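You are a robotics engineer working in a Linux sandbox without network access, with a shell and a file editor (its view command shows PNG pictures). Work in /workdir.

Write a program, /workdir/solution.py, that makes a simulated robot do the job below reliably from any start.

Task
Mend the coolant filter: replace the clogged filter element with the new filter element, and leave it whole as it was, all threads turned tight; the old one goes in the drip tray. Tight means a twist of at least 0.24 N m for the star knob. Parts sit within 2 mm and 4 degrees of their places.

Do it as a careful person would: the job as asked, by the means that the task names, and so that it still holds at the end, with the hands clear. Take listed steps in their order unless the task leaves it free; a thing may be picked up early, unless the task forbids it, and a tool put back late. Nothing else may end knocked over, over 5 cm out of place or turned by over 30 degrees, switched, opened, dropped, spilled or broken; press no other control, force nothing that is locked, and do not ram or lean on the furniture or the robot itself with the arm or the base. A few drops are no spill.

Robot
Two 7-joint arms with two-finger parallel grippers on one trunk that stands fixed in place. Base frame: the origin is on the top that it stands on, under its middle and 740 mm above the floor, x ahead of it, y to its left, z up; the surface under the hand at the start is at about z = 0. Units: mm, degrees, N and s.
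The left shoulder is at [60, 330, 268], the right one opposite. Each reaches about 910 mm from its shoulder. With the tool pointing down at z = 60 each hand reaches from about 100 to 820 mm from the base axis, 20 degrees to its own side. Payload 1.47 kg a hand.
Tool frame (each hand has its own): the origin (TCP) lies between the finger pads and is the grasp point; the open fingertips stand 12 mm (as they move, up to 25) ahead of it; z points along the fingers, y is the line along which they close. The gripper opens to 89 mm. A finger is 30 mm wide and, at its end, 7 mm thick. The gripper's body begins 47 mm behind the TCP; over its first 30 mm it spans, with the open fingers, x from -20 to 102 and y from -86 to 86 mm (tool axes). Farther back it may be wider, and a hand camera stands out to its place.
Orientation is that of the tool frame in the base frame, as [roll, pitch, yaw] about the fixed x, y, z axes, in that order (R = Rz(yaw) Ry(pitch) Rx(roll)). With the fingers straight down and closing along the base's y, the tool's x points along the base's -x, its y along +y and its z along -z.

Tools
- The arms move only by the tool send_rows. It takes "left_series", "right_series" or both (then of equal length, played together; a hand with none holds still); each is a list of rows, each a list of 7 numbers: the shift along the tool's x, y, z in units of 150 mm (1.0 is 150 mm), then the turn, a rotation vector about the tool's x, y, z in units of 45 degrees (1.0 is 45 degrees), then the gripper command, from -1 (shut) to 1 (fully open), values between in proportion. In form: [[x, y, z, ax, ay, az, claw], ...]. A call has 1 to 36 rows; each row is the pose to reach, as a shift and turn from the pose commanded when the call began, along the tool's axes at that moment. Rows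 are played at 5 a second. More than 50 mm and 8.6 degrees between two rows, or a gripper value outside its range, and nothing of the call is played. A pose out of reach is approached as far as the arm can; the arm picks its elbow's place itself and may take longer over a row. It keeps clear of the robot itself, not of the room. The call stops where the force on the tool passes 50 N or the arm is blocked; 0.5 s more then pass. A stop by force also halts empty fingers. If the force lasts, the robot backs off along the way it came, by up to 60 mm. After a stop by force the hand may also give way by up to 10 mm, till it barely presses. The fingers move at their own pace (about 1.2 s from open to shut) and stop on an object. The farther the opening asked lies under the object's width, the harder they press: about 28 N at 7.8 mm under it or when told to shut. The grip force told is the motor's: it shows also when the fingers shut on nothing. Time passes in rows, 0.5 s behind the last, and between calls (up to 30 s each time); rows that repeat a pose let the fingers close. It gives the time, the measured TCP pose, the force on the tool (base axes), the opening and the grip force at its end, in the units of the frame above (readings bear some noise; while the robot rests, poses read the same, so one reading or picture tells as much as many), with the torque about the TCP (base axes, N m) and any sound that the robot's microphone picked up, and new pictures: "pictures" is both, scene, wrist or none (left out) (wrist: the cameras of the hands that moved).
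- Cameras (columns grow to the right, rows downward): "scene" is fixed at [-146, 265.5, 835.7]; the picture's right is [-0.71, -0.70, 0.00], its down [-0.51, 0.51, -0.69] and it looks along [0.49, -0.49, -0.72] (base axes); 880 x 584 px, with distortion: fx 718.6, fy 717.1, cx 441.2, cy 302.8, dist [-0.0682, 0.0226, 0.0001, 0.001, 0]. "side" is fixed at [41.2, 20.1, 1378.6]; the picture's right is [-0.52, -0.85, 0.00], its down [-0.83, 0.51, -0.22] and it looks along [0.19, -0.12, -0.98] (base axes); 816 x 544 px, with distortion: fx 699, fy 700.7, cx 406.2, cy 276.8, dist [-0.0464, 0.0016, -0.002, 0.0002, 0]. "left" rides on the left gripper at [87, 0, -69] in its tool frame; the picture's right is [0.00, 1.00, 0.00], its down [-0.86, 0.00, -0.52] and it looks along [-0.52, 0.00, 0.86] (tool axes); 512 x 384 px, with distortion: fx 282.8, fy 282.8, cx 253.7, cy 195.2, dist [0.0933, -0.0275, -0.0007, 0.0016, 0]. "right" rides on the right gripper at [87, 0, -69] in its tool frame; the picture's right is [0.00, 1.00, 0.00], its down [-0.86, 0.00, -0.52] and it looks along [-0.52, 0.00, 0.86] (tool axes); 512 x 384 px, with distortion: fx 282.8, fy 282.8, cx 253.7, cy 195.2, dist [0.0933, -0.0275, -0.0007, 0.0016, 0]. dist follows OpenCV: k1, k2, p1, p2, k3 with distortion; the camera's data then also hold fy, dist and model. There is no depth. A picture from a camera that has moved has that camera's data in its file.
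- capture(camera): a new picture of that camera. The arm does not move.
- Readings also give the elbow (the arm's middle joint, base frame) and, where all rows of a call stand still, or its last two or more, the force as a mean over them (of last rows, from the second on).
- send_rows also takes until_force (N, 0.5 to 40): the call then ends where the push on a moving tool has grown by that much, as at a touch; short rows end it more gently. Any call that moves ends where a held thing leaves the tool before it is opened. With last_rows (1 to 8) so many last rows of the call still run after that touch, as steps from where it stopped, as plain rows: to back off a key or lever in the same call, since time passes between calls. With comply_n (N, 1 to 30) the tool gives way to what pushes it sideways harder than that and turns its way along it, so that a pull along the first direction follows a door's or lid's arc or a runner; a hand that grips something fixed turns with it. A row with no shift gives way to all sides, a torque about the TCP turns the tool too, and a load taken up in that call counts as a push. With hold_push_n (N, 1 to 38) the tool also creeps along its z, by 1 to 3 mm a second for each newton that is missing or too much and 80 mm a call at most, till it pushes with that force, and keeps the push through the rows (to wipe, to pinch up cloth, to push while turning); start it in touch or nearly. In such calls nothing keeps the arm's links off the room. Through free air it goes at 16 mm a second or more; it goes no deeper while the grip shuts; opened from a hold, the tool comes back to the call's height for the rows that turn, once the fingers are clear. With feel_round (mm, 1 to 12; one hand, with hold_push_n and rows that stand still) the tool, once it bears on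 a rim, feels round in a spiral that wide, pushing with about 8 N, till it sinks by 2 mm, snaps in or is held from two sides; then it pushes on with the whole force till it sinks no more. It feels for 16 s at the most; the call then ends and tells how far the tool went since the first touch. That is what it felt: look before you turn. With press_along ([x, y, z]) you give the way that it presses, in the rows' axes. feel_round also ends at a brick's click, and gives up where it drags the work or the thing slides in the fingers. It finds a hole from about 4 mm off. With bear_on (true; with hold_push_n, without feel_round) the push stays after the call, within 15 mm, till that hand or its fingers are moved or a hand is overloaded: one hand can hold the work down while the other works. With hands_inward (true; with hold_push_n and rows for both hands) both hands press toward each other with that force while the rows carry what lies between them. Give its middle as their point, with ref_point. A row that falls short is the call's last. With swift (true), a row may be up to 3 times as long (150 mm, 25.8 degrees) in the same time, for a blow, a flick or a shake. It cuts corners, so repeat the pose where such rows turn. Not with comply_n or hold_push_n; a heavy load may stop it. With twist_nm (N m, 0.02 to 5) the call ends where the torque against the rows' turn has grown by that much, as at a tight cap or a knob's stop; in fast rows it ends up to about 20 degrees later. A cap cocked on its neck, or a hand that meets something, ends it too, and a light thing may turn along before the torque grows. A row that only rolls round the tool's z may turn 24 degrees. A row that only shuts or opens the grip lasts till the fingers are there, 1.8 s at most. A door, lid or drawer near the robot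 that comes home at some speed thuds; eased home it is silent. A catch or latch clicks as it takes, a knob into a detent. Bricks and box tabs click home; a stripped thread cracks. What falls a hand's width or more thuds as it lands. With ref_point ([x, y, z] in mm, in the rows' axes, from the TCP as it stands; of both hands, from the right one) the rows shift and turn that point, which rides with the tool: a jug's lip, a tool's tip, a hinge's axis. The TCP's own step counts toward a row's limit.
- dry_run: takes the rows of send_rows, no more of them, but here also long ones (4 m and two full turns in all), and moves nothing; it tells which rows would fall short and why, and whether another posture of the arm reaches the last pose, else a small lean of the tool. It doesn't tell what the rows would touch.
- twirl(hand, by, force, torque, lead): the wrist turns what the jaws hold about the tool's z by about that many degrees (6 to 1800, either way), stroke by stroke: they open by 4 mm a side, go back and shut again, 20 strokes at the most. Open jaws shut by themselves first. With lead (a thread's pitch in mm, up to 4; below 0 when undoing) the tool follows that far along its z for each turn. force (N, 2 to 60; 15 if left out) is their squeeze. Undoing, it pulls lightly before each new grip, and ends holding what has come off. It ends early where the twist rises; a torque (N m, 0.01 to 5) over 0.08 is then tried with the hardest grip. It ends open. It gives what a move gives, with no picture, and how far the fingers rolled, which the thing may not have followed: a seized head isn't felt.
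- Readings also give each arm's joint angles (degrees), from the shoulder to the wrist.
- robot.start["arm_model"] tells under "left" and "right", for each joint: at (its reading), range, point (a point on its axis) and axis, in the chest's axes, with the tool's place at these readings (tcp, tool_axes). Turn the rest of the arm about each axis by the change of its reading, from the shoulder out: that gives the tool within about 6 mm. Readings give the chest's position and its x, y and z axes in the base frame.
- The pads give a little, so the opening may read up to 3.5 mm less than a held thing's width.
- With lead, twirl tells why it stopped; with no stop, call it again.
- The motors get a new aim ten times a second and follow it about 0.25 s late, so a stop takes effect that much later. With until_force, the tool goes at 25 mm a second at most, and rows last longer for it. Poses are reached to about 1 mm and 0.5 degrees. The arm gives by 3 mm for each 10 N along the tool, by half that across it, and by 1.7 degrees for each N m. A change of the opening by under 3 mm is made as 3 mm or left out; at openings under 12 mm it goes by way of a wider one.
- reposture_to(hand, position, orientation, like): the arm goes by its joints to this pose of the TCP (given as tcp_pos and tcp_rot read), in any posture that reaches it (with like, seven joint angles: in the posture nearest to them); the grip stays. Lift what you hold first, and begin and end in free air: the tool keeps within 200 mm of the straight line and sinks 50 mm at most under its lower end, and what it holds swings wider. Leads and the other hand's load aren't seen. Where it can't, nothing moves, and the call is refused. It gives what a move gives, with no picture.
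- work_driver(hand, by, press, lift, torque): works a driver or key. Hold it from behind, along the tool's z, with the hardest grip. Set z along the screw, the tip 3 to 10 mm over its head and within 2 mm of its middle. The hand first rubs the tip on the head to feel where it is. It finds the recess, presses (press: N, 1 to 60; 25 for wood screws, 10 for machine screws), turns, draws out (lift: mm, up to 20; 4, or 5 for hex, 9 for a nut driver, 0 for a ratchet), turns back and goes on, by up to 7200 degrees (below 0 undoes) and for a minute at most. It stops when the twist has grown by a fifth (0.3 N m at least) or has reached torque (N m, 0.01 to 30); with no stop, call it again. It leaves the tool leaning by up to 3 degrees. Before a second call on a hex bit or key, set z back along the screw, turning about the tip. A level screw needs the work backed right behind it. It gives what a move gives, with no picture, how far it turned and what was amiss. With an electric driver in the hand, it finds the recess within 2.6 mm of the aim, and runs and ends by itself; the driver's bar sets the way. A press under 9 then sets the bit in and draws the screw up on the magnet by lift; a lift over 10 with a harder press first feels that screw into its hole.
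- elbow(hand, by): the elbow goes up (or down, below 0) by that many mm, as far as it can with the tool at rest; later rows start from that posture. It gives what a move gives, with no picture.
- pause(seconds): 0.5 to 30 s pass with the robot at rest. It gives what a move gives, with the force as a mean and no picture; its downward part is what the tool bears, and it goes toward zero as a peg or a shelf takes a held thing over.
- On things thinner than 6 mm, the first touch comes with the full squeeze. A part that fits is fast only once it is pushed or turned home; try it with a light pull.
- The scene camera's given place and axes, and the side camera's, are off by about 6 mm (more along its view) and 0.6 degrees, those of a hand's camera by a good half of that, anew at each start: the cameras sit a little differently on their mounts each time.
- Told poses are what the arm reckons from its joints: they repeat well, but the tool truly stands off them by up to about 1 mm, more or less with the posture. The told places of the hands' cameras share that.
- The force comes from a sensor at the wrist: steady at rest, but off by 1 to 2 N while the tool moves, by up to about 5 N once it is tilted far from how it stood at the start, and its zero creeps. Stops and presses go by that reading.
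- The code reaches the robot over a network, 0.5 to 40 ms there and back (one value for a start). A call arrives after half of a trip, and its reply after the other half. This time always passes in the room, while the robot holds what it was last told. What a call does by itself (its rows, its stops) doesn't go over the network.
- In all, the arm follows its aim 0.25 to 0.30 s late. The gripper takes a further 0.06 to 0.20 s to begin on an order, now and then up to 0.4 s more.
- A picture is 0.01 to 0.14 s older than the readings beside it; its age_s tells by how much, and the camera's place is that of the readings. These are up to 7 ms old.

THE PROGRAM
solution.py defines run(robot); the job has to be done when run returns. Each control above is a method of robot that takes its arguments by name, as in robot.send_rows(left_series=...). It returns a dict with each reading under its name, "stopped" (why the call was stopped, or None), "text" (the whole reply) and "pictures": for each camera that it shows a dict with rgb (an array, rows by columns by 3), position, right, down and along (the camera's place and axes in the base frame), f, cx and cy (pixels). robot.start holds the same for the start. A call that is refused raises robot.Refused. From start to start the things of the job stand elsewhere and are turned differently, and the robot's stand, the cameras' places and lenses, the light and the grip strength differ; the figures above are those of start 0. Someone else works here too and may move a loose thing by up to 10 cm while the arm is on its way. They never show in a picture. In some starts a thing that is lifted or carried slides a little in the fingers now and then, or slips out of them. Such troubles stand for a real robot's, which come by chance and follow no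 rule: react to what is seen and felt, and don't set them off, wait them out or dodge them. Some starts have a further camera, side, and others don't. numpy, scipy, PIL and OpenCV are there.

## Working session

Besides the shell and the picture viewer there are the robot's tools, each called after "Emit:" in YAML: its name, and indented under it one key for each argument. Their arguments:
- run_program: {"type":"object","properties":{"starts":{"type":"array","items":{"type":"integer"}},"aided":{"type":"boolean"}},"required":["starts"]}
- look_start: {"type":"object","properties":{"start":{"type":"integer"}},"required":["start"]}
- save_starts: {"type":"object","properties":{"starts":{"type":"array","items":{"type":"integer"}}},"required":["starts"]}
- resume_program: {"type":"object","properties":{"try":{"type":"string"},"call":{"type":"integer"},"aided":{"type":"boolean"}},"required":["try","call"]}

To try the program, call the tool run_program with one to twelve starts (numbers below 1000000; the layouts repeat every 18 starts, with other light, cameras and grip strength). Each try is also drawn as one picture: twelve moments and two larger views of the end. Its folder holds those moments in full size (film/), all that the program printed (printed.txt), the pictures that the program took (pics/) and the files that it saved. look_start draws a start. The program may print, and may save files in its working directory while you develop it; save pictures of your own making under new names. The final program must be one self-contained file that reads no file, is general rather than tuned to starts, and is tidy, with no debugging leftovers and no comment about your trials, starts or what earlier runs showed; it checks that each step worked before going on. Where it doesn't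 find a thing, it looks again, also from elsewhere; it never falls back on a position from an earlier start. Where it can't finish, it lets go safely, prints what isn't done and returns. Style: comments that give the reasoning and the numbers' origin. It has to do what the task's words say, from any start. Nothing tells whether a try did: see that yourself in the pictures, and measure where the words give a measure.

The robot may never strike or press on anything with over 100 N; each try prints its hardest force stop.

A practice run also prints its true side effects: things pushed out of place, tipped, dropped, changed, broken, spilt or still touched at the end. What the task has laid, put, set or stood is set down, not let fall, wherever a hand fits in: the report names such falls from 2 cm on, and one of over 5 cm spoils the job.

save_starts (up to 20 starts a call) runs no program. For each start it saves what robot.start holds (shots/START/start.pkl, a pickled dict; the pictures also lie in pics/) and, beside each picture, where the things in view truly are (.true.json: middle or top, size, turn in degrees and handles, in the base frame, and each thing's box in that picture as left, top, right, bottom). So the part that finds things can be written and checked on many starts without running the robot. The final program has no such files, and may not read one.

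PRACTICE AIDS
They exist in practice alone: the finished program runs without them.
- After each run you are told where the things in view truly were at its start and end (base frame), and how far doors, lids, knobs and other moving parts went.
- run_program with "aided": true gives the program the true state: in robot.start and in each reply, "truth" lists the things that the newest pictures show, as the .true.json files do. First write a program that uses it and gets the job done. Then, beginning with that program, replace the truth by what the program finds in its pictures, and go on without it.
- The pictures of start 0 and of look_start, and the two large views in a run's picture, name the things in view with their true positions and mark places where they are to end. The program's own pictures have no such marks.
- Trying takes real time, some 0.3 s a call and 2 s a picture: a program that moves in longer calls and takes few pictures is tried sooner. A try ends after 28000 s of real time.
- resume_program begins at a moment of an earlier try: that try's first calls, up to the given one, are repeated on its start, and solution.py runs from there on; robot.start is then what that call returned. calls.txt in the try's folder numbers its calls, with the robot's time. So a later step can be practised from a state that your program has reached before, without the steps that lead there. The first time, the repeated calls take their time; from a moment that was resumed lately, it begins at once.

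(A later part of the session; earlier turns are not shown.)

```bash
cd /workdir && grep -B1 -A16 -m1 "> unscrew" runs/025_start104/log.txt | cut -c1-200;  grep -A14 "^Taking the pressure" runs/025_start104/log.txt | cut -c1-200; grep -h -A6 "> start_thread" runs/025_start{103,107,112,118}/log.txt | grep "#" | cut -c1-120
```

```text
 reach_for KNOB = None P(79.7 189.0 121.0 y0 t0.0) q[ 87  14   1 112   0  54 148] lean 0
 > unscrew call 27
  #28 twirl t107 P(79.7 189.7 152.5 y1 t0.7) op 51.1 F [-0.1  0.1  0.4]  ['fingers rolled: -360.0', 'strokes: 7'] [ 72  15  17 112  -4  54  90]
  #29 twirl t171 P(79.4 189.7 153.9 y22 t1.2) op 51.4 F [-0.2  0.   0.6]  ['fingers rolled: -303.0', 'strokes: 6'] [ 36  25  58 110 -24  60  83]
  #30 elbow t172 P(79.4 189.7 154.1 y22 t1.2) op 51.4 F [-0.1 -0.1  0.6]   [ 57  17  34 110 -11  56  74]
  #31 twirl t203 P(79.8 189.9 154.8 y43 t1.1) op 39.5 F [-0.2  0.   0.2] the arm has no room for the strokes ['fingers rolled: -3.0', 'strokes: 3'] [ 24  44  79 108 -46  70  76]
  #32 twirl t233 P(79.4 189.7 155.0 y42 t1.1) op 39.9 F [-0.1 -0.2  0.3] the arm has no room for the strokes ['fingers rolled: -6.0', 'strokes: 3'] [ 23  62  91 106 -62  84  85]
  #33 twirl t263 P(79.3 189.7 155.8 y42 t1.1) op 39.5 F [-0.5 -0.3  0.3] the arm has no room for the strokes ['fingers rolled: -6.0', 'strokes: 3'] [ 27  85 106 104 -81 105  91]
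  #34 twirl t293 P(79.5 190.0 156.6 y41 t1.2) op 39.2 F [-0.4 -0.2  0.2] the arm has no room for the strokes ['fingers rolled: -6.0', 'strokes: 3'] [ 25  77 101 105 -74  98  90]
  #35 twirl t322 P(79.3 189.6 156.7 y41 t1.0) op 38.5 F [-0.4  0.5  0.1] the arm has no room for the strokes ['fingers rolled: -3.0', 'strokes: 3'] [ 22  56  88 107 -58  80  84]
  #36 twirl t352 P(79.0 189.8 157.2 y39 t1.0) op 38.5 F [-0.3  0.   0.5] the arm has no room for the strokes ['fingers rolled: -25.0', 'strokes: 3'] [ 26  83 105 105 -79 103  94]
  #37 twirl t389 P(79.5 190.2 157.6 y15 t1.0) op 39.5 F [ 0.  -0.9  0.3] the arm has no room for the strokes ['fingers rolled: -44.0', 'strokes: 4'] [ 23  69  96 106 -69  91 116]
 ! unscrew Lost the knob does not come off
! pick Lost the knob does not come off
#39 send_rows t391 P(77.8 190.8 176.5 y15 t0.9) op 55.3 F [-0.3 -0.1  0.3]  ['right hand out of reach, approached as far as the arm can: row 1 (row 1: the arm would meet the other arm; short by 10.0 m
> locate KNOB call 39
 #40 send_rows t392 P(77.8 190.7 176.5 y15 t0.9) op 55.3 F [-0.2 -0.2  0.4]  ['stops so far: 1'] 
   REFUSED reposture_to it found no way there; nothing moved
Taking the pressure plate off
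> pick PLATE call 120
  #121 send_rows t861 P(329.7 -130.0 123.7 y60 t0.3) op 43.8 F [ 0.  -0.1  0.4]  ['stops so far: 1'] 
  #122 reposture_to t863 P(306.7 -69.7 164.2 y33 t0.4) op 43.8 F [-0.2  0.1  0.3]  ['stops so far: 1'] 
  #123 reposture_to t865 P(154.9 54.6 108.5 y7 t0.2) op 43.8 F [ 0.3 -0.2  0.4]  ['stops so far: 1'] 
  #124 reposture_to t867 P(79.4 189.5 184.3 y-20 t0.1) op 43.8 F [ 0.  -0.2  0.3]  ['stops so far: 1'] 
  #125 send_rows t868 P(80.0 188.3 136.2 y-20 t0.1) op 43.8 F [-0.1 -0.4 -0.1]  ['stops so far: 1'] 
      SEEN pressure plate [80.0, 190.0, 99.0] tilt 0 None
      SEEN filter housing [331.0, -128.0, 41.0] tilt 0 None
      SEEN clogged filter element [80.0, 190.0, 64.0] tilt 0 None
  #126 send_rows t869 P(79.7 188.4 137.3 y-20 t0.1) op 43.8 F [-0.1 -0.2  0.1]  ['stops so far: 1'] 
   lastlook PLATE match 0.88 shift [-1.6  0.7]
  #127 send_rows t869 P(78.2 189.6 132.8 y-20 t0.1) op 43.8 F [-0.1 -0.1  0.2]  ['stops so far: 1'] 
  #128 send_rows t870 P(78.5 190.3 123.2 y-20 t0.0) op 43.8 F [ 0.1 -0.1  0.5]  ['stops so far: 1'] 
 reach_for PLATE = None P(78.0 189.9 92.0 y-0 t0.0) q[ 85  17   3 114  -1  50 109] lean -0
   #330 send_rows t721 P(130.3 140.5 160.6 y80 t0.3) op 34.5 F [1.9 1.1 0.4] stopped in row 10 TOUCH  
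   #331 send_rows t722 P(130.3 140.5 160.5 y80 t0.2) op 34.5 F [ 1.4 -0.3  0.7] stopped in row 3 TOUCH  
  #332 send_rows t724 P(130.8 140.0 160.3 y20 t0.2) op 34.5 F [ 3.4 -2.1  2.9]   
  #333 send_rows t725 P(130.8 140.0 160.3 y20 t0.2) op 34.5 F [ 2.  -1.9  1.6] stopped in row 4 TOUCH  
   #228 send_rows t561 P(275.0 -233.8 158.5 y20 t0.2) op 34.6 F [0.7 0.4 0.1] stopped in row 9 TOUCH  
  #229 send_rows t563 P(275.2 -233.0 158.3 y-40 t0.2) op 34.6 F [-3.5  3.8  4.5]   
  #230 send_rows t564 P(275.2 -233.0 158.3 y-40 t0.2) op 34.6 F [0.  0.7 0.1] stopped in row 2 TOUCH  
 #231 twirl t593 P(275.8 -233.2 157.9 y-40 t0.2) op 51.1 F [0.4 0.1 0. ]  ['fingers rolled: 360.0', 'strokes: 4'] [  9 -
   #254 send_rows t629 P(179.3 190.1 156.5 y100 t0.4) op 34.3 F [ 0.4 -0.1 -0.9] stopped in row 12 TOUCH  
  #255 send_rows t631 P(179.4 190.2 156.3 y40 t0.1) op 34.3 F [-2.5  1.   1.6]   
  #256 send_rows t633 P(179.4 190.2 156.3 y40 t0.2) op 34.3 F [-0.8  0.5  0.4] stopped in row 5 TOUCH  
 #257 twirl t662 P(180.0 189.7 156.1 y40 t1.2) op 51.1 F [ 0.6  0.  -0.1]  ['fingers rolled: 360.0', 'strokes: 4'] [ 66 
   #203 send_rows t518 P(348.1 -232.6 155.7 y20 t0.3) op 34.4 F [-0.1 -0.3  0.4] stopped in row 13 TOUCH  
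  #204 send_rows t520 P(348.0 -234.6 155.6 y-40 t0.2) op 34.4 F [-1.5 -3.   2.6]   
  #205 send_rows t522 P(348.0 -234.6 155.6 y-40 t0.3) op 34.4 F [-1.3 -3.9  1.1] stopped in row 4 TOUCH  
 #206 twirl t551 P(346.4 -233.3 154.7 y-40 t0.7) op 51.2 F [ 0.  -0.6  0.3]  ['fingers rolled: 360.0', 'strokes: 4'] [  
```

```bash
cd /workdir && cat build.sh && wc -l src/*.py dev/*.py && cat src/10_head.py src/20_parts.py
```

```text
#!/bin/bash
# build.sh [final|extra files]
cd /workdir
if [ "$1" = final ]; then cat src/*.py > solution.py; else cat src/*.py dev/debug.py "$@" > solution.py; fi
python3 -c "import ast;ast.parse(open('solution.py').read())" && wc -l solution.py
    70 src/10_head.py
   117 src/20_parts.py
   313 src/30_vision.py
   307 src/40_arm.py
   639 src/50_job.py
    13 dev/cam.py
    12 dev/common.py
    92 dev/debug.py
    58 dev/fake.py
    18 dev/inject.py
    65 dev/lib0.py
    12 dev/ov.py
    19 dev/t_balls.py
    24 dev/t_cal.py
    22 dev/t_cal2.py
    12 dev/t_coarse.py
    40 dev/t_col.py
    21 dev/t_crop.py
    25 dev/t_crop2.py
    16 dev/t_dark.py
    19 dev/t_f2.py
    18 dev/t_f3.py
    46 dev/t_plan.py
    18 dev/t_pose.py
    29 dev/t_right.py
    43 dev/t_shape.py
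    18 dev/t_shape2.py
    30 dev/t_shape3.py
    17 dev/t_sp2.py
    14 dev/t_spot.py
    10 dev/t_survey.py
    10 dev/t_w.py
    19 dev/v_pose.py
   343 dev/vis.py
    14 dev/x1.py
    22 dev/x2.py
    15 dev/x3.py
    30 dev/x4.py
    15 dev/x5.py
  2625 total
"""Replace the element of the coolant filter.

The filter is a stack on one tie rod: element, pressure plate, housing, sealing
collar, star knob.  The right hand takes it apart from the top, parks each part
on a free patch of the bench, stands the clogged element in the drip tray, and
builds the stack up again round the new one.  Units: mm, degrees, N.
"""
from dataclasses import dataclass
from itertools import chain, product

import cv2
import numpy as np
from scipy.optimize import least_squares, minimize
from scipy.spatial import ConvexHull
from scipy.spatial.distance import cdist
from scipy.spatial.transform import Rotation


class Trouble(Exception):
    """A step did not work."""


class NoRoom(Trouble):
    """The arm can't get to a place without touching something."""


class Lost(Trouble):
    """The part has slipped, or isn't where it should be, and has to be sought."""


def unit(angle):
    return np.array([np.cos(np.radians(angle)), np.sin(np.radians(angle))])


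def bearing(v):
    return float(np.degrees(np.arctan2(v[1], v[0])))


def wrap(angle, period=360):
    return (angle + period / 2) % period - period / 2


def turn(vector):
    """Rotation matrix of a rotation vector in degrees."""
    return cv2.Rodrigues(np.radians(np.asarray(vector, float)))[0]


def spin(angle):
    return turn([0, 0, angle])


def at(xy, z):
    return np.array([xy[0], xy[1], z], float)


def ring(radius, z, lobes=0.0):
    """72 points on a level circle; with lobes, on the knob's six-pointed star."""
    a = np.radians(np.arange(0, 360, 5))
    r = radius - lobes * (1 - np.cos(6 * a)) / 2
    return np.c_[r * np.cos(a), r * np.sin(a), np.full(len(a), z)]


def drum(radius, bottom, top, lobes=0.0):
    return np.r_[ring(radius, bottom, lobes), ring(radius, top, lobes)]


def box(half_x, half_y, bottom, top):
    return np.array([[x, y, z] for x in (-half_x, half_x) for y in (-half_y, half_y) for z in (bottom, top)], float)


# ------------------------------------------------------------------ the things

@dataclass(frozen=True, eq=False)
class Part:
    name: str
    colour: str
    mark: np.ndarray     # the piece of that colour by which it is measured while upright
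    pieces: tuple        # convex bodies that make it up, the widest first; its foot is at the origin
    width: float         # across the place where it is gripped
    grip: float          # the TCP's height over its foot when it is gripped
    seat: float          # the height of its foot in the whole filter
    rights: float        # let go at this tilt, its weight still pulls it upright
    rests: tuple = (0, 90, 180)     # the tilts at which it can lie on a flat top
    reversible: bool = False

    @property
    def solid(self):
        return np.concatenate(self.pieces)

    @property
    def radius(self):
        return self.solid[:, 0].max()

    @property
    def height(self):
        return self.solid[:, 2].max()

    @property
    def middle(self):
        return np.array([0, 0, self.height / 2])


# Sizes are those of the filter's parts.  The fingertips stand 21 to 25 mm ahead
# of the TCP, so each grip height leaves them a few mm over what lies under the
# gripped piece.  The tilts are some 12 degrees short of tipping over.
KNOB = Part("star knob", "black", drum(19.7, 10.5, 21.8, 3.4), (drum(18.5, 10.5, 21.8), drum(9, 0, 10.5)), 35, 31, 121, 20,
            (0, 50, 90, 180))
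COLLAR = Part("sealing collar", "red", drum(11.1, 0.3, 8.6), (drum(11, 0, 9),), 22, 27, 112, 50, reversible=True)
HOUSING = Part("filter housing", "blue", drum(28.8, 0, 81.3), (drum(29, 0, 82),), 58, 78, 30, 20)
PLATE = Part("pressure plate", "yellow", np.r_[drum(19.1, 0, 3), ring(9, 13.7)], (drum(19, 0, 3), drum(9, 3, 14)), 18, 31, 92, 64,
             (0, 90, 132, 180))
OLD = Part("clogged element", "dark", drum(21, 0, 55.7), (drum(21, 0, 56),), 42, 60, 36, 20, reversible=True)
NEW = Part("new element", "green", drum(21, 52.5, 55.7), (drum(21, 0, 56),), 42, 60, 36, 20, reversible=True)

ROD_TOP = 128
PITCH = 1.25
BASE_PLATE = box(46.5, 68.3, 0, 6)
# What stays fixed, as upright blocks (half lengths, rounding, height): base
# plate, pipe fittings, spigot, core tube, tie rod.
FIXTURE = (((46, 68), 0, 6), ((0, 52), 12, 30), ((0, 0), 34, 36), ((0, 0), 13, 82), ((0, 0), 4, ROD_TOP))
TRAY = box(55, 70, 0, 30)
TRAY_FLOOR = 4
# The robot's trunk as balls (centre, radius): a foot, a bracket, and a pole that leans back.
TRUNK = np.array([(0, 0, 30, 55), (45, 0, 95, 38)] + [(-16 * k, 0, 100 + 60 * k, 42) for k in range(11)], float)

# The leaflet is a board of 420 x 300 mm that leans back at 60 degrees on a
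# stand 190 mm deep.  Its coloured drawings serve as landmarks: colour, mm to
# the left of the board's middle, mm up the board.
LEAFLET = np.array([[x, y, z] for x, z in ((-97, 0), (62, 266), (98, 266), (98, 0)) for y in range(-210, 211, 30)], float)
DRAWINGS = (("blue", -151, 215), ("blue", -186, 258), ("blue", -51, 76), ("blue", -152, 78),
            ("red", 150, 74), ("red", 116, 124), ("yellow", -50, 202), ("yellow", -85, 257),
            ("green", 51, 226), ("green", 16, 264))


@dataclass
class Place:
    """Where a thing's foot is, and how the thing is turned."""
    pos: np.ndarray
    rot: np.ndarray

    @property
    def xy(self):
        return self.pos[:2]

    @property
    def yaw(self):
        return bearing(self.rot[:, 0])

    @property
    def tilt(self):
        return float(np.degrees(np.arccos(np.clip(self.rot[2, 2], -1, 1))))

    @property
    def upright(self):
        return self.tilt < 0.01

    def outward(self, points):
        return points @ self.rot.T + self.pos

    def inward(self, points):
        return (points - self.pos) @ self.rot

    def inverse(self):
        return Place(-self.pos @ self.rot, self.rot.T)

    def raised(self, height):
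        return Place(self.pos + [0, 0, height], self.rot)

    def __mul__(self, other):
        return Place(self.outward(other.pos), self.rot @ other.rot)


def standing(xy, z=0.0, yaw=0.0):
    return Place(at(xy, z), spin(yaw))


def within(place, corners, point, margin=0.0):
    """Does a point lie over a box's ground plan?"""
    return bool(place and (np.abs(place.inward(point)[:2]) < corners[-1, :2] + margin).all())


def leaflet_gap(leaflet, points):
    """Distance of points from the wedge that the leaflet and its stand fill."""
    x, y, z = np.moveaxis(leaflet.inward(points), -1, 0)
    return np.max([np.abs(y) - 210, z * 0.5 - (x + 92) * 0.866, z - 266, x - 98], axis=0)
```

```bash
cd /workdir && cat src/30_vision.py
```

```text
# ---------------------------------------------------------------------- seeing

FAR = 3000  # a pixel coordinate well off any picture


class View:
    """A picture with its camera's place; mount corrects that (shift in mm, turn in degrees)."""

    def __init__(self, picture, mount=np.zeros(6)):
        self.picture = picture
        self.hidden = np.zeros(picture["rgb"].shape[:2], np.uint8)
        self.lens = np.array([[picture["f"], 0, picture["cx"]],
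                              [0, picture.get("fy", picture["f"]), picture["cy"]], [0, 0, 1]])
        self.dist = np.array(picture.get("dist", np.zeros(5)), float)
        self.remount(mount)
        # The brighter half of any picture is bench, wall or arm, all nearly
        # grey: scaling it to one value takes out brightness and colour cast.
        rgb = picture["rgb"].astype(np.float32)
        light = rgb.sum(2)
        self.rgb = rgb * (np.float32([180, 177, 162]) / np.median(rgb[light >= np.median(light)], axis=0))
        self.darkness = np.full(self.hidden.shape, 85, np.float32)
        self.tints = {}

    def remount(self, mount):
        axes = np.array([self.picture[k] for k in ("right", "down", "along")], float).T
        self.camera = Place(np.array(self.picture["position"], float) + axes @ mount[:3], axes @ turn(mount[3:]))

    def project(self, points):
        """Pixels of points; those behind the camera or far outside its view land off the picture."""
        x, y, z = self.camera.inward(np.atleast_2d(points)).T
        x, y = x / np.maximum(z, 1), y / np.maximum(z, 1)
        k1, k2, p1, p2, k3 = self.dist
        r2 = x * x + y * y
        near = np.minimum(r2, 1.6)
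        scale = 1 + near * (k1 + near * (k2 + near * k3))
        u = x * scale + 2 * p1 * x * y + p2 * (near + 2 * x * x)
        v = y * scale + 2 * p2 * x * y + p1 * (near + 2 * y * y)
        pixels = np.c_[u, v] * np.diag(self.lens)[:2] + self.lens[:2, 2]
        return np.where((z > 1)[:, None], np.clip(pixels, -FAR, FAR), -FAR)

    def ground(self, pixel, z):
        """The point at height z that a pixel shows."""
        flat = cv2.undistortPoints(np.float64([[pixel]]), self.lens, self.dist).ravel()
        ray = self.camera.rot @ [flat[0], flat[1], 1]
        return self.camera.pos + ray * (z - self.camera.pos[2]) / min(ray[2], -1e-3)

    def tint(self, colour):
        """For each pixel: by how much it passes the limit for this colour.

        Hue is judged by contrasts between channels, which shade leaves alone.
        Each limit lies midway between the part and whatever comes nearest to
        it: the blue-grey base plate, the old element's dull cap, the bench.
        Shadows are as dark as the black knob, but they take on the bench's yellow.
        """
        if colour not in self.tints:
            r, g, b = cv2.split(cv2.GaussianBlur(self.rgb, (0, 0), 0.7))

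            def over(first, second):
                return (first - second) / (first + second + 14)

            value = np.maximum(np.maximum(r, g), b)
            dark, warm = np.minimum(over(self.darkness, value), 0.15 - over(b, r)), over(g, b)
            black = dark - np.clip(4 * (warm - 0.02), 0, 0.33)
            self.tints = {"blue": over(b, r) - 0.2, "green": over(g, np.maximum(r, b)) - 0.13,
                          "red": over(r, g) - 0.26, "yellow": np.minimum(warm - 0.26, 0.28 - over(r, g)),
                          "dark": np.minimum(dark, 0.36 - warm), "black": np.minimum(black, 0.3 - warm),
                          "slate": over(85, value) + over(b, r) + 0.08}
        return self.tints[colour]

    def mask(self, colour):
        return (self.tint(colour) > 0) & (self.hidden == 0)

    def cover(self, *bodies):
        """The pixels inside the outlines of convex bodies."""
        image = np.zeros_like(self.hidden)
        for points in bodies:
            pixels = self.project(points)
            pixels = pixels[np.abs(pixels).max(1) < FAR]
            if len(pixels) > 2:
                cv2.fillConvexPoly(image, cv2.convexHull(np.int32(pixels * 16)), 1, shift=4)
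        return image > 0

    def hide(self, points):
        self.hidden[self.cover(points)] = 1

    def discount(self, points):
        """In front of this body, which is dark itself, only what is a third darker still counts as dark."""
        region = cv2.dilate(np.uint8(self.cover(points)), np.ones((5, 5), np.uint8)) > 0
        values = self.rgb[region & (self.hidden == 0)].max(1)
        if len(values) > 50:
            self.darkness[region] = min(85, 0.67 * np.percentile(values, 60))
            self.tints = {}

    def shown(self, pixels):
        """Which pixels lie in the picture and are not hidden."""
        return sample(1 - self.hidden.astype(np.float32), pixels) > 0.99

    def match(self, points, colour):
        """How well a body's outline and the patch of its colour there overlap (0 to 1), and how much of it shows."""
        whole = cv2.contourArea(cv2.convexHull(np.float32(self.project(points))))
        inside = self.cover(points) & (self.hidden == 0)
        if whole < 20 or inside.sum() < 20:
            return 0.0, 0.0
        reach = 2 * int(1 + 0.2 * np.sqrt(whole)) + 1
        around = cv2.dilate(np.uint8(inside), np.ones((reach, reach), np.uint8)) > 0
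        patch = self.mask(colour) & around
        return (patch & inside).sum() / (patch | inside).sum(), inside.sum() / whole


def sample(image, pixels):
    grid = np.float32(pixels).reshape(-1, 2)
    rows = np.zeros((-(-len(grid) // 1000) * 1000, 2), np.float32)   # remap takes 32767 a row at most
    rows[:len(grid)] = grid
    values = cv2.remap(image, rows.reshape(-1, 1000, 2), None, cv2.INTER_LINEAR)
    return values.reshape(len(rows), *image.shape[2:])[:len(grid)].reshape(*np.shape(pixels)[:-1], *image.shape[2:])


def find_leaflet(views):
    """Let the drawings vote for the leaflet's place on a 5 mm grid; None where too few agree."""
    x, y = np.meshgrid(np.arange(-100, 1000, 5.0), np.arange(-700, 800, 5.0), indexing="ij")
    plans = []
    for colour, _, up in DRAWINGS:
        points = np.c_[x.ravel(), y.ravel(), np.full(x.size, 3 + 0.866 * up)]
        seen = [sample(np.float32(v.mask(colour)), v.project(points)).reshape(x.shape) for v in views]
        # Blurring by 8 mm allows for the cameras' errors; the cap keeps one big patch from outvoting the rest.
        plans.append(sum(np.minimum(cv2.GaussianBlur(s, (0, 0), 1.6), 0.25) for s in seen))
    best = (0, 0, None)
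    for yaw in range(-90, 91, 2):
        votes = []
        for plan, (_, left, up) in zip(plans, DRAWINGS):
            dx, dy = spin(yaw)[:2, :2] @ [0.5 * up - 91, left] / 5
            votes.append(cv2.warpAffine(plan, np.float32([[1, 0, -dy], [0, 1, -dx]]), plan.shape[::-1]))
        total = np.sqrt(votes).sum(0)
        i = np.unravel_index(total.argmax(), total.shape)
        if total[i] > best[0]:
            best = (total[i], sum(v[i] > 0.08 for v in votes), standing((x[i], y[i]), 0, yaw))
    return best[2] if best[1] >= 7 else None


def sightings(views, shape, colour, z, allowed):
    """Patches of a colour that have the outline of an upright body at height z, as (match, xy), best first."""
    found = []
    middle = (shape[:, 2].min() + shape[:, 2].max()) / 2
    for view in views:
        count, _, stats, centres = cv2.connectedComponentsWithStats(np.uint8(view.mask(colour)))
        for i in range(1, count):
            xy = view.ground(centres[i], z + middle)[:2]
            if stats[i, cv2.CC_STAT_AREA] >= 25 and np.abs(xy).max() < 1100 and allowed(view, at(xy, z + middle)):
                match, shown = view.match(shape + at(xy, z), colour)
                found.append((match * min(1, shown), xy))
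    return sorted(found, key=lambda f: -f[0])


def find_tray(views, allowed):
    """Fit the tray's box to the largest yellow patches; gives (match, place)."""
    best = (0, None)
    for _, xy in sightings(views, ring(62, 15), "yellow", 0, allowed)[:2]:
        def match(x):
            fits = [v.match(standing(x[:2], 0, x[2]).outward(TRAY), "yellow") for v in views]
            return max(m * min(1, s / 0.7) for m, s in fits)

        guess = max((np.r_[xy, yaw] for yaw in range(0, 180, 30)), key=match)
        for step in (16, 16, 8, 8, 4, 2):
            for axis in np.eye(3):
                guess = max((guess, guess + step * axis, guess - step * axis), key=match)
        best = max(best, (match(guess), standing(guess[:2], 0, guess[2])), key=lambda b: b[0])
    return best


def height_on_rod(views, part, xy):
    """The height of a part's foot, if it is on the rod that stands at xy."""
    def match(z):
        return np.mean([view.match(part.mark + at(xy, z), part.colour)[0] for view in views])

    z = max(range(int(part.seat) - 6, ROD_TOP + 6, 2), key=match)
    return z if match(z) > 0.55 else None


def find_pose(views, part, xy, floor):
    """How a part lies near xy, from its silhouettes seen from several sides; gives (match, place).

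    floor(point) is the height of what it would rest on.
    """
    size, sights = np.hypot(part.radius, part.height / 2), []
    for view in views:
        near = view.cover(drum(size + 15, 0, 2 * size + 6) + at(xy, 0)) & (view.hidden == 0)
        patch = near & (view.mask(part.colour) | (view.mask("dark") if part is NEW else False))
        if patch.sum() > 30:
            sights.append((view, patch, view.hidden == 0))
    if len(sights) < 2:
        return 0.0, None

    def place(x):
        """x: its middle, how far it floats over the floor, its tilt and the bearing of that."""
        rot = spin(x[4]) @ turn([0, x[3], 0])
        low = (part.solid @ rot[2]).min()
        return Place(at(x[:2] - (rot @ part.middle)[:2], floor(at(x, 0)) + x[2] - low), rot)

    def misfit(x):
        pose, matches = place(x), []
        for view, patch, shown in sights:
            inside = view.cover(*(pose.outward(piece) for piece in part.pieces)) & shown
            matches.append(np.count_nonzero(inside & patch) / np.count_nonzero(inside | patch))
        # To float, or to lean on something, is possible but unlikely.
        return 0.002 * x[2] ** 2 + min(0.004 * np.abs(np.subtract(part.rests, pose.tilt)).min(), 0.05) - np.mean(matches)

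    middle = np.mean([view.ground(np.argwhere(patch).mean(0)[::-1], size / 2)[:2] for view, patch, _ in sights], axis=0)
    fits = []
    for tilt in (*part.rests, 25, 70, 115, 155):
        x = min((np.r_[middle, 0, tilt, way] for way in range(0, 360, 30)), key=misfit)
        for scale in (1, 0.4):
            simplex = x + scale * np.r_[np.zeros((1, 5)), np.diag([8, 8, 3, 15, 30])]
            x = minimize(misfit, x, method="Nelder-Mead", options={"initial_simplex": simplex, "maxfev": 70}).x
        fits.append((-misfit(x), place(x)))
    match, pose = max(fits, key=lambda f: f[0])
    flipped = pose * Place(2 * part.middle, turn([0, 180, 0]))
    if part is HOUSING:
        # Its outline is the same either way round, but only its closed end shows the rod's hole.
        top, foot = (hole_contrast(views, end) for end in (pose, flipped))
        pose = pose if top > foot else flipped
    return match, flipped if part.reversible and pose.tilt > 90 else pose


def hole_contrast(views, place):
    """How much the middle of the housing's top differs from the ring round it; a middling value if it faces no camera."""
    contrasts = []
    for view in views:
        sight = place.inward(view.camera.pos) - 2 * HOUSING.middle
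        hole, around = (view.project(place.outward(ring(radius, HOUSING.height))) for radius in (2, 12))
        if sight[2] > 0.35 * np.linalg.norm(sight) and view.shown(around).all():
            inner, outer = sample(view.rgb, hole).mean(0), np.median(sample(view.rgb, around), axis=0)
            contrasts.append(np.abs(inner - outer).sum() / outer.sum())
    return np.mean(contrasts) if contrasts else 0.15


def outline(view, shape, place):
    """Points of a body that lie on its outline in a view, with the outline's outward normals."""
    if shape is KNOB.mark:
        # The star is not convex: flanks that face the camera show their lower edge, the others their upper one.
        lower, upper = np.split(shape, 2)
        outward = np.cross(np.roll(lower, -1, 0) - np.roll(lower, 1, 0), [0, 0, 0.1])
        facing = ((place.inward(view.camera.pos) - lower) * outward).sum(1) > 0
        points = np.where(facing[:, None], lower, upper)
        here, ahead, out = (view.project(place.outward(points + d)) for d in (0, np.cross([0, 0, 1], outward), outward))
        normals = (ahead - here)[:, ::-1] * [1, -1]
        normals *= np.sign((normals * (out - here)).sum(1, keepdims=True))
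        return points, normals / (np.linalg.norm(normals, axis=1, keepdims=True) + 1e-9)
    pixels = view.project(place.outward(shape))
    hull = ConvexHull(pixels, qhull_options="QJ").vertices
    points, normals = [], []
    for i, j in zip(hull, np.roll(hull, -1)):
        along = pixels[j] - pixels[i]
        length = np.hypot(*along)
        # A long stretch is a true edge only on a box or up a cylinder's side; elsewhere it bridges a hollow.
        true_edge = len(shape) == 8 or np.hypot(*(shape[j] - shape[i])[:2]) < 2.6
        if length > 0.05 and true_edge:
            n = int(min(length, 600) / 4) + 1
            points += [shape[i] + (shape[j] - shape[i]) * (k + 0.5) / n for k in range(n)]
            normals += [np.array([along[1], -along[0]]) / length] * n
    return np.reshape(points, (-1, 3)), np.reshape(normals, (-1, 2))


def edges(view, shape, place, colour, reach):
    """Seek a body's outline within reach pixels: the points found, their normals and pixels, and how many were sought."""
    points, normals = outline(view, shape, place)
    if len(points) == 0:
        return points, normals, normals, 0
    steps = np.arange(-reach - 4, reach + 4.1, 0.5)
    lines = view.project(place.outward(points))[:, None] + steps[:, None] * normals[:, None]
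    tint, rgb = np.clip(sample(view.tint(colour), lines), -0.4, 0.3), sample(view.rgb, lines)
    shown = view.shown(lines)
    keep, pixels = [], []
    for i in range(len(points)):
        # The steepest fall of the tint, from a value near the limit or over it.
        drop = (tint[i, 5:-11] - tint[i, 11:-5]) * (tint[i, 4:-12] > -0.15)
        k = 8 + int(np.argmax(drop * (1 - 0.3 * np.abs(steps[8:-8]) / reach)))
        if drop[k - 8] < 0.09 or not shown[i, k - 6:k + 7].all():
            continue
        # The edge lies where the colour is halfway from that inside to that outside.
        inner, outer = rgb[i, k - 6:k - 3].mean(0), rgb[i, k + 4:k + 7].mean(0)
        mix = (rgb[i, k - 4:k + 5] - outer) @ (inner - outer) / max(((inner - outer) ** 2).sum(), 1)
        keep.append(i)
        pixels.append(lines[i, k] + normals[i] * 0.5 * (np.clip(mix, -0.1, 1.1).sum() - 4.5))
    return points[keep], normals[keep], np.reshape(pixels, (-1, 2)), shown[:, len(steps) // 2].sum()


def fit(scene, start, spread, reaches=(8, 4, 2), first=None):
    """Fit parameters to outlines.

    scene(x) lists (view, shape, place, colour) for the parameters x; spread
    says how far each is expected to lie from start.  Gives x and the share of
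    the visible outline that ends within a pixel of an edge.
    """
    start = np.array(start, float)
    x = start if first is None else first
    for reach in reaches:
        found = [edges(*item, reach) for item in scene(x)]
        if sum(len(f[0]) for f in found) < 10:
            return x, 0.0

        def misses(y):
            return np.concatenate([((view.project(place.outward(points)) - pixels) * normals).sum(1)
                                   for (view, _, place, _), (points, normals, pixels, _) in zip(scene(y), found)])

        def costs(y):
            # Cauchy's loss, so that edges of other things count for little.
            miss = misses(y) / (0.2 * reach)
            return np.r_[np.sign(miss) * np.sqrt(np.log1p(miss ** 2)), 2 * (y - start) / spread]

        x = least_squares(costs, x, max_nfev=12).x
    return x, (np.abs(misses(x)) < 1).sum() / max(sum(f[3] for f in found), 20)
```

```bash
cd /workdir && cat src/40_arm.py
```

```text
# ---------------------------------------------------------------------- moving

def downward(yaw, lean=0.0):
    """The tool pointing down with its camera toward yaw; lean tips the wrist that way too."""
    return spin(yaw) @ turn([0, lean, 0]) @ turn([180, 0, 0])


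def fingertip(opening):
    """How far the fingertips stand ahead of the TCP: they swing on arcs, from 25 mm shut to 12 mm open."""
    return 25.2 - 13.2 * ((opening - 16) / 73) ** 2


def past_corner(a, b):
    """Distance from a corner, given the distances from its two faces (below 0 inside)."""
    return np.where((a > 0) & (b > 0), np.hypot(a, b), np.maximum(a, b))


def finger_corners(opening):
    return box(15, opening / 2 + 7, 0, fingertip(opening))


def askew(axis):
    """Is an axis, in the tool's frame, so far (33 degrees) out of the fingers' plane that no lean stands it up?"""
    return abs(axis[1]) > 0.55


def upright_lean(part, axis):
    """The tool's lean that stands a held part upright, given the part's axis in the tool's frame."""
    if askew(axis):
        return 0.0
    lean = bearing(-axis[[2, 0]])
    return wrap(lean + 20, 180) - 20 if part.reversible else lean


class Arm:
    """One arm: its kinematics, its newest readings and the commands that move it."""

    FINGERS = 22

    def __init__(self, robot, hand, readings):
        self.robot, self.hand, self.readings = robot, hand, readings
        model = robot.start["arm_model"][hand]
        chest = Place(np.array(readings["chest position"]), np.array(readings["chest axes"]).T)
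        self.zero, self.limits = np.array(model["at"]), np.array(model["range"])
        self.points, self.axes = chest.outward(np.array(model["point"])), np.array(model["axis"]) @ chest.rot.T
        self.axes /= np.linalg.norm(self.axes, axis=1, keepdims=True)
        self.first = chest * Place(np.array(model["tcp"]), np.array(model["tool_axes"]).T)
        self.base, self.sign = self.points[0, :2], np.sign(self.axes[0, 2])
        self.asked = self.opening
        self.load = None    # the held part, and its place in the tool's frame
        self.gripped = 0.0  # the opening at which it is held
        self.mishaps = []   # postures in which it was stopped, or which the robot refused

    def reading(self, name):
        return np.array(self.readings[f"{self.hand}_{name}"], float)

    @property
    def tool(self):
        return Place(self.reading("tcp_pos"), Rotation.from_euler("xyz", self.reading("tcp_rot"), True).as_matrix())

    @property
    def joints(self):
        return self.reading("joint angles")

    @property
    def opening(self):
        return float(self.reading("opening"))

    def forward(self, q):
        """For rows of joint angles: the TCPs, the tools' axes, and a point and the axis of each joint."""
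        rot, pos, points, axes = np.tile(np.eye(3), (len(q), 1, 1)), 0, [], []
        for i, (point, axis) in enumerate(zip(self.points, self.axes)):
            points.append(rot @ point + pos)
            axes.append(rot @ axis)
            rot = rot @ Rotation.from_rotvec(np.outer(q[:, i] - self.zero[i], axis), True).as_matrix()
            pos = points[-1] - rot @ point
        return rot @ self.first.pos + pos, rot @ self.first.rot, np.stack(points, 1), np.stack(axes, 1)

    def solve(self, tools, seeds):
        """Joint angles for tool places, by damped least squares, and which of them are reached.

        The third joint stays as in the seeds: it picks the elbow's side.
        """
        want, want_rot = np.array([t.pos for t in tools]), np.array([t.rot for t in tools])
        q, free = np.array(seeds, float), [0, 1, 3, 4, 5, 6]
        for _ in range(20):
            pos, rot, points, axes = self.forward(q)
            miss = np.c_[want - pos, 200 * Rotation.from_matrix(want_rot @ rot.transpose(0, 2, 1)).as_rotvec()]
            slope = np.concatenate([np.cross(axes, pos[:, None] - points), 200 * axes], 2)[:, free]
            step = np.linalg.solve(slope @ slope.transpose(0, 2, 1) + 20 * np.eye(6), slope @ miss[..., None])
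            q[:, free] += np.clip(np.degrees(step[..., 0]), -15, 15)
        inside = (q > self.limits[:, 0] + 2) & (q < self.limits[:, 1] - 2)
        return q, inside.all(1) & (np.abs(miss).max(1) < 1)

    def seed(self, tool, swivel):
        """A posture near that for a tool place: elbow up, and swivel degrees to the side."""
        azimuth = bearing(tool.xy - self.base)
        return [self.sign * azimuth - swivel, 0, swivel, 120, 0, 60, wrap(self.sign * (azimuth - tool.yaw))]

    def body(self, q):
        """Balls that cover arm, hand and load in rows of postures: their centres and radii.

        The first two are the shoulder; those from FINGERS on are fingers and load.
        """
        pos, rot, points, axes = self.forward(q)
        shoulder, elbow, wrist, flange = (points[:, i] for i in (0, 3, 4, 6))
        # The two arms are mirror images; elbow and forearm bulge toward the arm's own side.
        ahead, elbow_side, wrist_side = self.sign * axes[:, 4], -self.sign * axes[:, 3], -self.sign * axes[:, 5]
        links = [(shoulder + side * 65 * axes[:, 1], 60) for side in (-1, 1)]
        links += [((shoulder + points[:, 2]) / 2, 65), (points[:, 2], 60)]
        links += [(elbow - 35 * elbow_side, 60), (elbow + 65 * elbow_side, 58), (wrist - 325 * ahead + 55 * elbow_side, 52)]
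        links += [(wrist - back * ahead + out * wrist_side, radius) for back, out, radius in (
            (290, 0, 58), (230, 0, 56), (175, 0, 56), (115, 35, 42), (60, 68, 36), (0, 60, 46), (0, 0, 52))]
        links += [(flange - back * rot[..., 2], 50) for back in (0, 50, 100)]
        hand = [((0, -35, -85), 38), ((0, 35, -85), 38), ((0, 0, -135), 55), ((50, 0, -95), 20), ((87, 0, -69), 22)]
        half, tip = self.opening / 2, fingertip(self.opening)
        for side in (-1, 1):
            hand += [((x, side * (half + 3.5), tip - 5), 5) for x in (-10, 0, 10)]
            hand += [((0, side * (half + out), tip - back), 16) for out, back in ((2, 28), (12, 50), (26, 72))]
        if self.load:
            part, place = self.load
            low = min(part.radius, part.height / 2)
            hand += [(place.outward(np.array([0, 0, z])), part.radius) for z in (low, part.height - low)]
        centres = [c for c, _ in links] + [rot @ np.array(c, float) + pos for c, _ in hand]
        return np.stack(centres, 1), np.array([r for _, r in links + hand], float)

    def call(self, control, **arguments):
        """Use a control of the robot and give the reason for a stop, if any; raises Lost if the load has gone."""
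        self.readings.update(getattr(self.robot, control)(**arguments))
        stopped = self.readings["stopped"]
        if self.load and (abs(self.opening - self.gripped) > 2 or "left the tool" in str(stopped)):
            # Once they have had time to shut, empty fingers close far more than a shift in the grip would let them.
            self.readings.update(self.robot.pause(seconds=2))
            if self.opening < 0.62 * self.gripped:
                part, self.load = self.load[0], None
                raise Lost(f"the {part.name} slipped out")
            self.gripped = self.opening
        if "blocked" in str(stopped) or (stopped and control == "reposture_to"):
            self.mishaps.append(self.joints)
            raise Trouble(f"the {self.hand} arm was stopped on its way")
        return stopped

    def send(self, steps, **options):
        """Play rows of shift (mm) and turn (degrees) in the tool's axes."""
        claw = float(np.clip(self.asked / 44.5 - 1, -1, 1))
        rows = [[*(np.array(step, float) / ([150] * 3 + [45] * 3)).tolist(), claw] for step in steps]
        return self.call("send_rows", **{self.hand + "_series": rows}, **options)

    def move(self, goal, pace=30.0, **options):
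        """Take the tool straight to a place, by pace mm and 6 degrees a row at most."""
        while True:
            way = self.tool.inverse() * goal
            whole = np.r_[way.pos, Rotation.from_matrix(way.rot).as_rotvec(degrees=True)]
            count = int(max(np.linalg.norm(whole[:3]) / pace, np.linalg.norm(whole[3:]) / 6)) + 1
            stopped = self.send([whole * k / count for k in range(1, min(count, 36) + 1)], **options)
            if stopped or count <= 36:
                return stopped

    def set_fingers(self, opening):
        self.asked = opening
        self.send([np.zeros(6)])

    def assume(self, q):
        """Go to a posture by the joints."""
        pos, rot, _, _ = self.forward(q[None])
        try:
            self.call("reposture_to", hand=self.hand, position=pos[0].tolist(), like=q.tolist(),
                      orientation=Rotation.from_matrix(rot[0]).as_euler("xyz", True).tolist())
        except self.robot.Refused:
            self.mishaps.append(q)
            raise NoRoom(f"the {self.hand} arm would meet the robot") from None


class Room:
    """What is known to stand about, and ways that keep clear of it."""

    def __init__(self, arms):
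        self.arms = arms
        self.leaflet = self.filter = self.tray = None
        self.places = {}    # where each part is, unless it is held or lost
        self.random = np.random.default_rng(0)
        # No wall can stand where the arms start, where their shoulders swing, or in the aisle behind them.
        self.known = [ring(140, 0)[::3] + at(arm.base - [back, 0], 0) for arm in arms for back in (0, 200)]
        for arm in arms:
            centres, radii = arm.body(arm.joints[None])
            self.known += [ring(r - 25, 0)[::6] + c for c, r in zip(centres[0], radii) if r > 25]

    def square_off(self):
        """The walls run square to the base plate, so the corners between the known things are free of them too."""
        known = self.filter.inward(np.concatenate(self.known))
        self.known.append(self.filter.outward(np.array(list(product(*zip(known.min(0), known.max(0)))))))

    def wall_gap(self, points):
        """How far points lie inside the outline of all that is known: walls may stand anywhere beyond."""
        sides = ConvexHull(np.concatenate(self.known)[:, :2]).equations
        return -(points[..., :2] @ sides[:, :2].T + sides[:, 2]).max(-1)

    def floor(self, point):
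        return BASE_PLATE[-1, 2] if within(self.filter, BASE_PLATE, point) else TRAY_FLOOR * within(self.tray, TRAY, point)

    def on_rod(self, part):
        place = self.places.get(part)
        return bool(place) and np.linalg.norm(place.xy - self.filter.xy) < 8 and place.pos[2] > 20

    def blocks(self):
        """What stands on the bench, as upright blocks: place, half lengths, rounding and height."""
        blocks = [(standing(arm.base), (0, 0), *size) for arm in self.arms for size in ((66, 20), (52, 200))]
        if self.filter:
            blocks += [(self.filter, *block) for block in FIXTURE]
        if self.tray:
            for half, side in product(np.diag(TRAY[-1, :2]), (-1, 1)):
                blocks.append((self.tray * standing(side * half), TRAY[-1, :2] - half, 3, TRAY[-1, 2]))
        for part, place in self.places.items():
            middle, points = place.outward(part.middle), place.outward(part.solid)
            blocks.append((standing(middle), (0, 0), np.hypot(*(points - middle).T[:2]).max(), points[:, 2].max()))
        return blocks

    def gap(self, points, arm, aim=None):
        """Distance of points from the things, the trunk and the other arm; but not from what stands at aim."""
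        gaps = [leaflet_gap(self.leaflet, points)] if self.leaflet else []
        for place, half, rounding, height in self.blocks():
            if aim is None or np.linalg.norm(place.xy - aim) > 8:
                x, y = np.moveaxis(np.abs(place.inward(points)[..., :2]) - half, -1, 0)
                gaps.append(past_corner(past_corner(x, y) - rounding, points[..., 2] - height))
        other = next(a for a in self.arms if a is not arm)
        centres, radii = other.body(other.joints[None])
        balls = cdist(points.reshape(-1, 3), np.r_[TRUNK[:, :3], centres[0]]) - np.r_[TRUNK[:, 3], radii]
        return np.min(gaps + [balls.min(1).reshape(points.shape[:-1])], axis=0)

    def judge(self, arm, q, aim=None):
        """For rows of postures: the least gap, and a score in mm that grows with gaps up to 35 mm.

        Passing the known outline isn't forbidden, for mostly no wall is there, but it costs dearly.
        At an aim, fingers and load are meant to come close to the bench.
        """
        centres, radii = arm.body(q)
        gaps = self.gap(centres, arm, aim)
        last = None if aim is None else Arm.FINGERS
        gaps[:, :last] = np.minimum(gaps[:, :last], centres[:, :last, 2])
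        gaps = np.minimum(gaps - radii, 35)[:, 2:]
        least, beyond = gaps.min(1), np.minimum(self.wall_gap(centres) - radii, 10).min(1)
        score = least + 0.2 * gaps.mean(1) + 2 * beyond + 5 * np.minimum(least - 8, 0)
        for mishap in arm.mishaps:
            score -= 10 * np.maximum(20 - np.abs(q - mishap)[:, :6].max(1), 0)
        return least, score

    def choose(self, arm, tools, costs=0.0, rise=0.0, aim=None):
        """The best of several tool places, each to be entered from rise mm above: it and the posture up there."""
        swivels, index = np.array(list(product((0, -25, 25, -50, 50, -75, 75), range(len(tools))))).T
        q = np.array([arm.seed(tools[i], swivel) for swivel, i in zip(swivels, index)])
        score = np.full(len(q), np.inf)
        for height in np.linspace(0, rise, 3 if rise else 1):
            q, reached = arm.solve([tools[i].raised(height) for i in index], q)
            gap, here = self.judge(arm, q, aim)
            q, index, score = (values[reached & (gap > 0)] for values in (q, index, np.minimum(score, here)))
            if len(q) == 0:
                raise NoRoom("the hand has no room")
        # A small swivel and a last joint near its middle leave room for whatever comes next.
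        score -= (np.zeros(len(tools)) + costs)[index] + 0.08 * np.abs(q[:, 2]) + 0.05 * np.abs(q[:, 6])
        best = (score - 0.08 * np.abs(q - arm.joints)[:, :6].max(1)).argmax()
        return tools[index[best]], q[best]

    def route(self, arm, goal):
        """The corners of a way to a posture that touches nothing known.

        If the direct way is tighter than its ends, two corners on it are pushed
        about at random, hand and elbow, by less and less, and the best are kept.
        """
        def rate(ways):
            q = np.linspace(ways[:, :-1], ways[:, 1:], 9, axis=2)[:, :, 1:]
            gap, score = (values.reshape(len(ways), -1) for values in self.judge(arm, q.reshape(-1, 7)))
            length = np.abs(np.diff(ways, axis=1))[..., :6].max(2).sum(1)
            return gap.min(1), score.min(1), score.min(1) + score.mean(1) - 0.2 * length

        best = direct = np.linspace(arm.joints, goal, 4)
        end_gaps, end_scores = self.judge(arm, direct[::3])
        (gap,), (worst,), (merit,) = rate(direct[None])
        if worst > end_scores.min() - 5:
            return direct[::3]
        pos, rot, _, _ = arm.forward(direct[1:3])
        push = np.zeros((2, 4))
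        for spread in (60, 140, 100, 60, 30) + (140, 100, 60, 30) * (arm.load is None):
            noise = self.random.normal(size=(40, 1, 4)) + 0.6 * self.random.normal(size=(40, 2, 4))
            pushes = push + spread * noise * [0.8, 0.8, 0.8, 0.3]
            seeds = direct[1:3] + pushes[..., 3:] * [-1, 0, 1, 0, 0, 0, 0]
            tools = [Place(pos[k] + pair[k, :3], rot[k]) for pair in pushes for k in (0, 1)]
            corners, reached = arm.solve(tools, seeds.reshape(-1, 7))
            ways = np.tile(direct, (40, 1, 1))
            ways[:, 1:3] = corners.reshape(-1, 2, 7)
            gaps, _, merits = rate(ways)
            merits[~reached.reshape(-1, 2).all(1)] = -np.inf
            if merits.max() > merit:
                i = merits.argmax()
                best, push, gap, merit = ways[i], pushes[i], gaps[i], merits[i]
        if gap < min(end_gaps[0], 3) - 1:
            raise NoRoom(f"the {arm.hand} arm finds no free way")
        return best

    def travel(self, arm, goal):
        """Bring the arm to a posture.  A load goes in short steps, which keeps it slow."""
        way = self.route(arm, goal)
        for start, end in zip(way, way[1:]):
            steps = int(np.abs(end - start)[:6].max() / (25 if arm.load else 70)) + 1
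            for q in np.linspace(start, end, steps + 1)[1:]:
                arm.assume(q)
```

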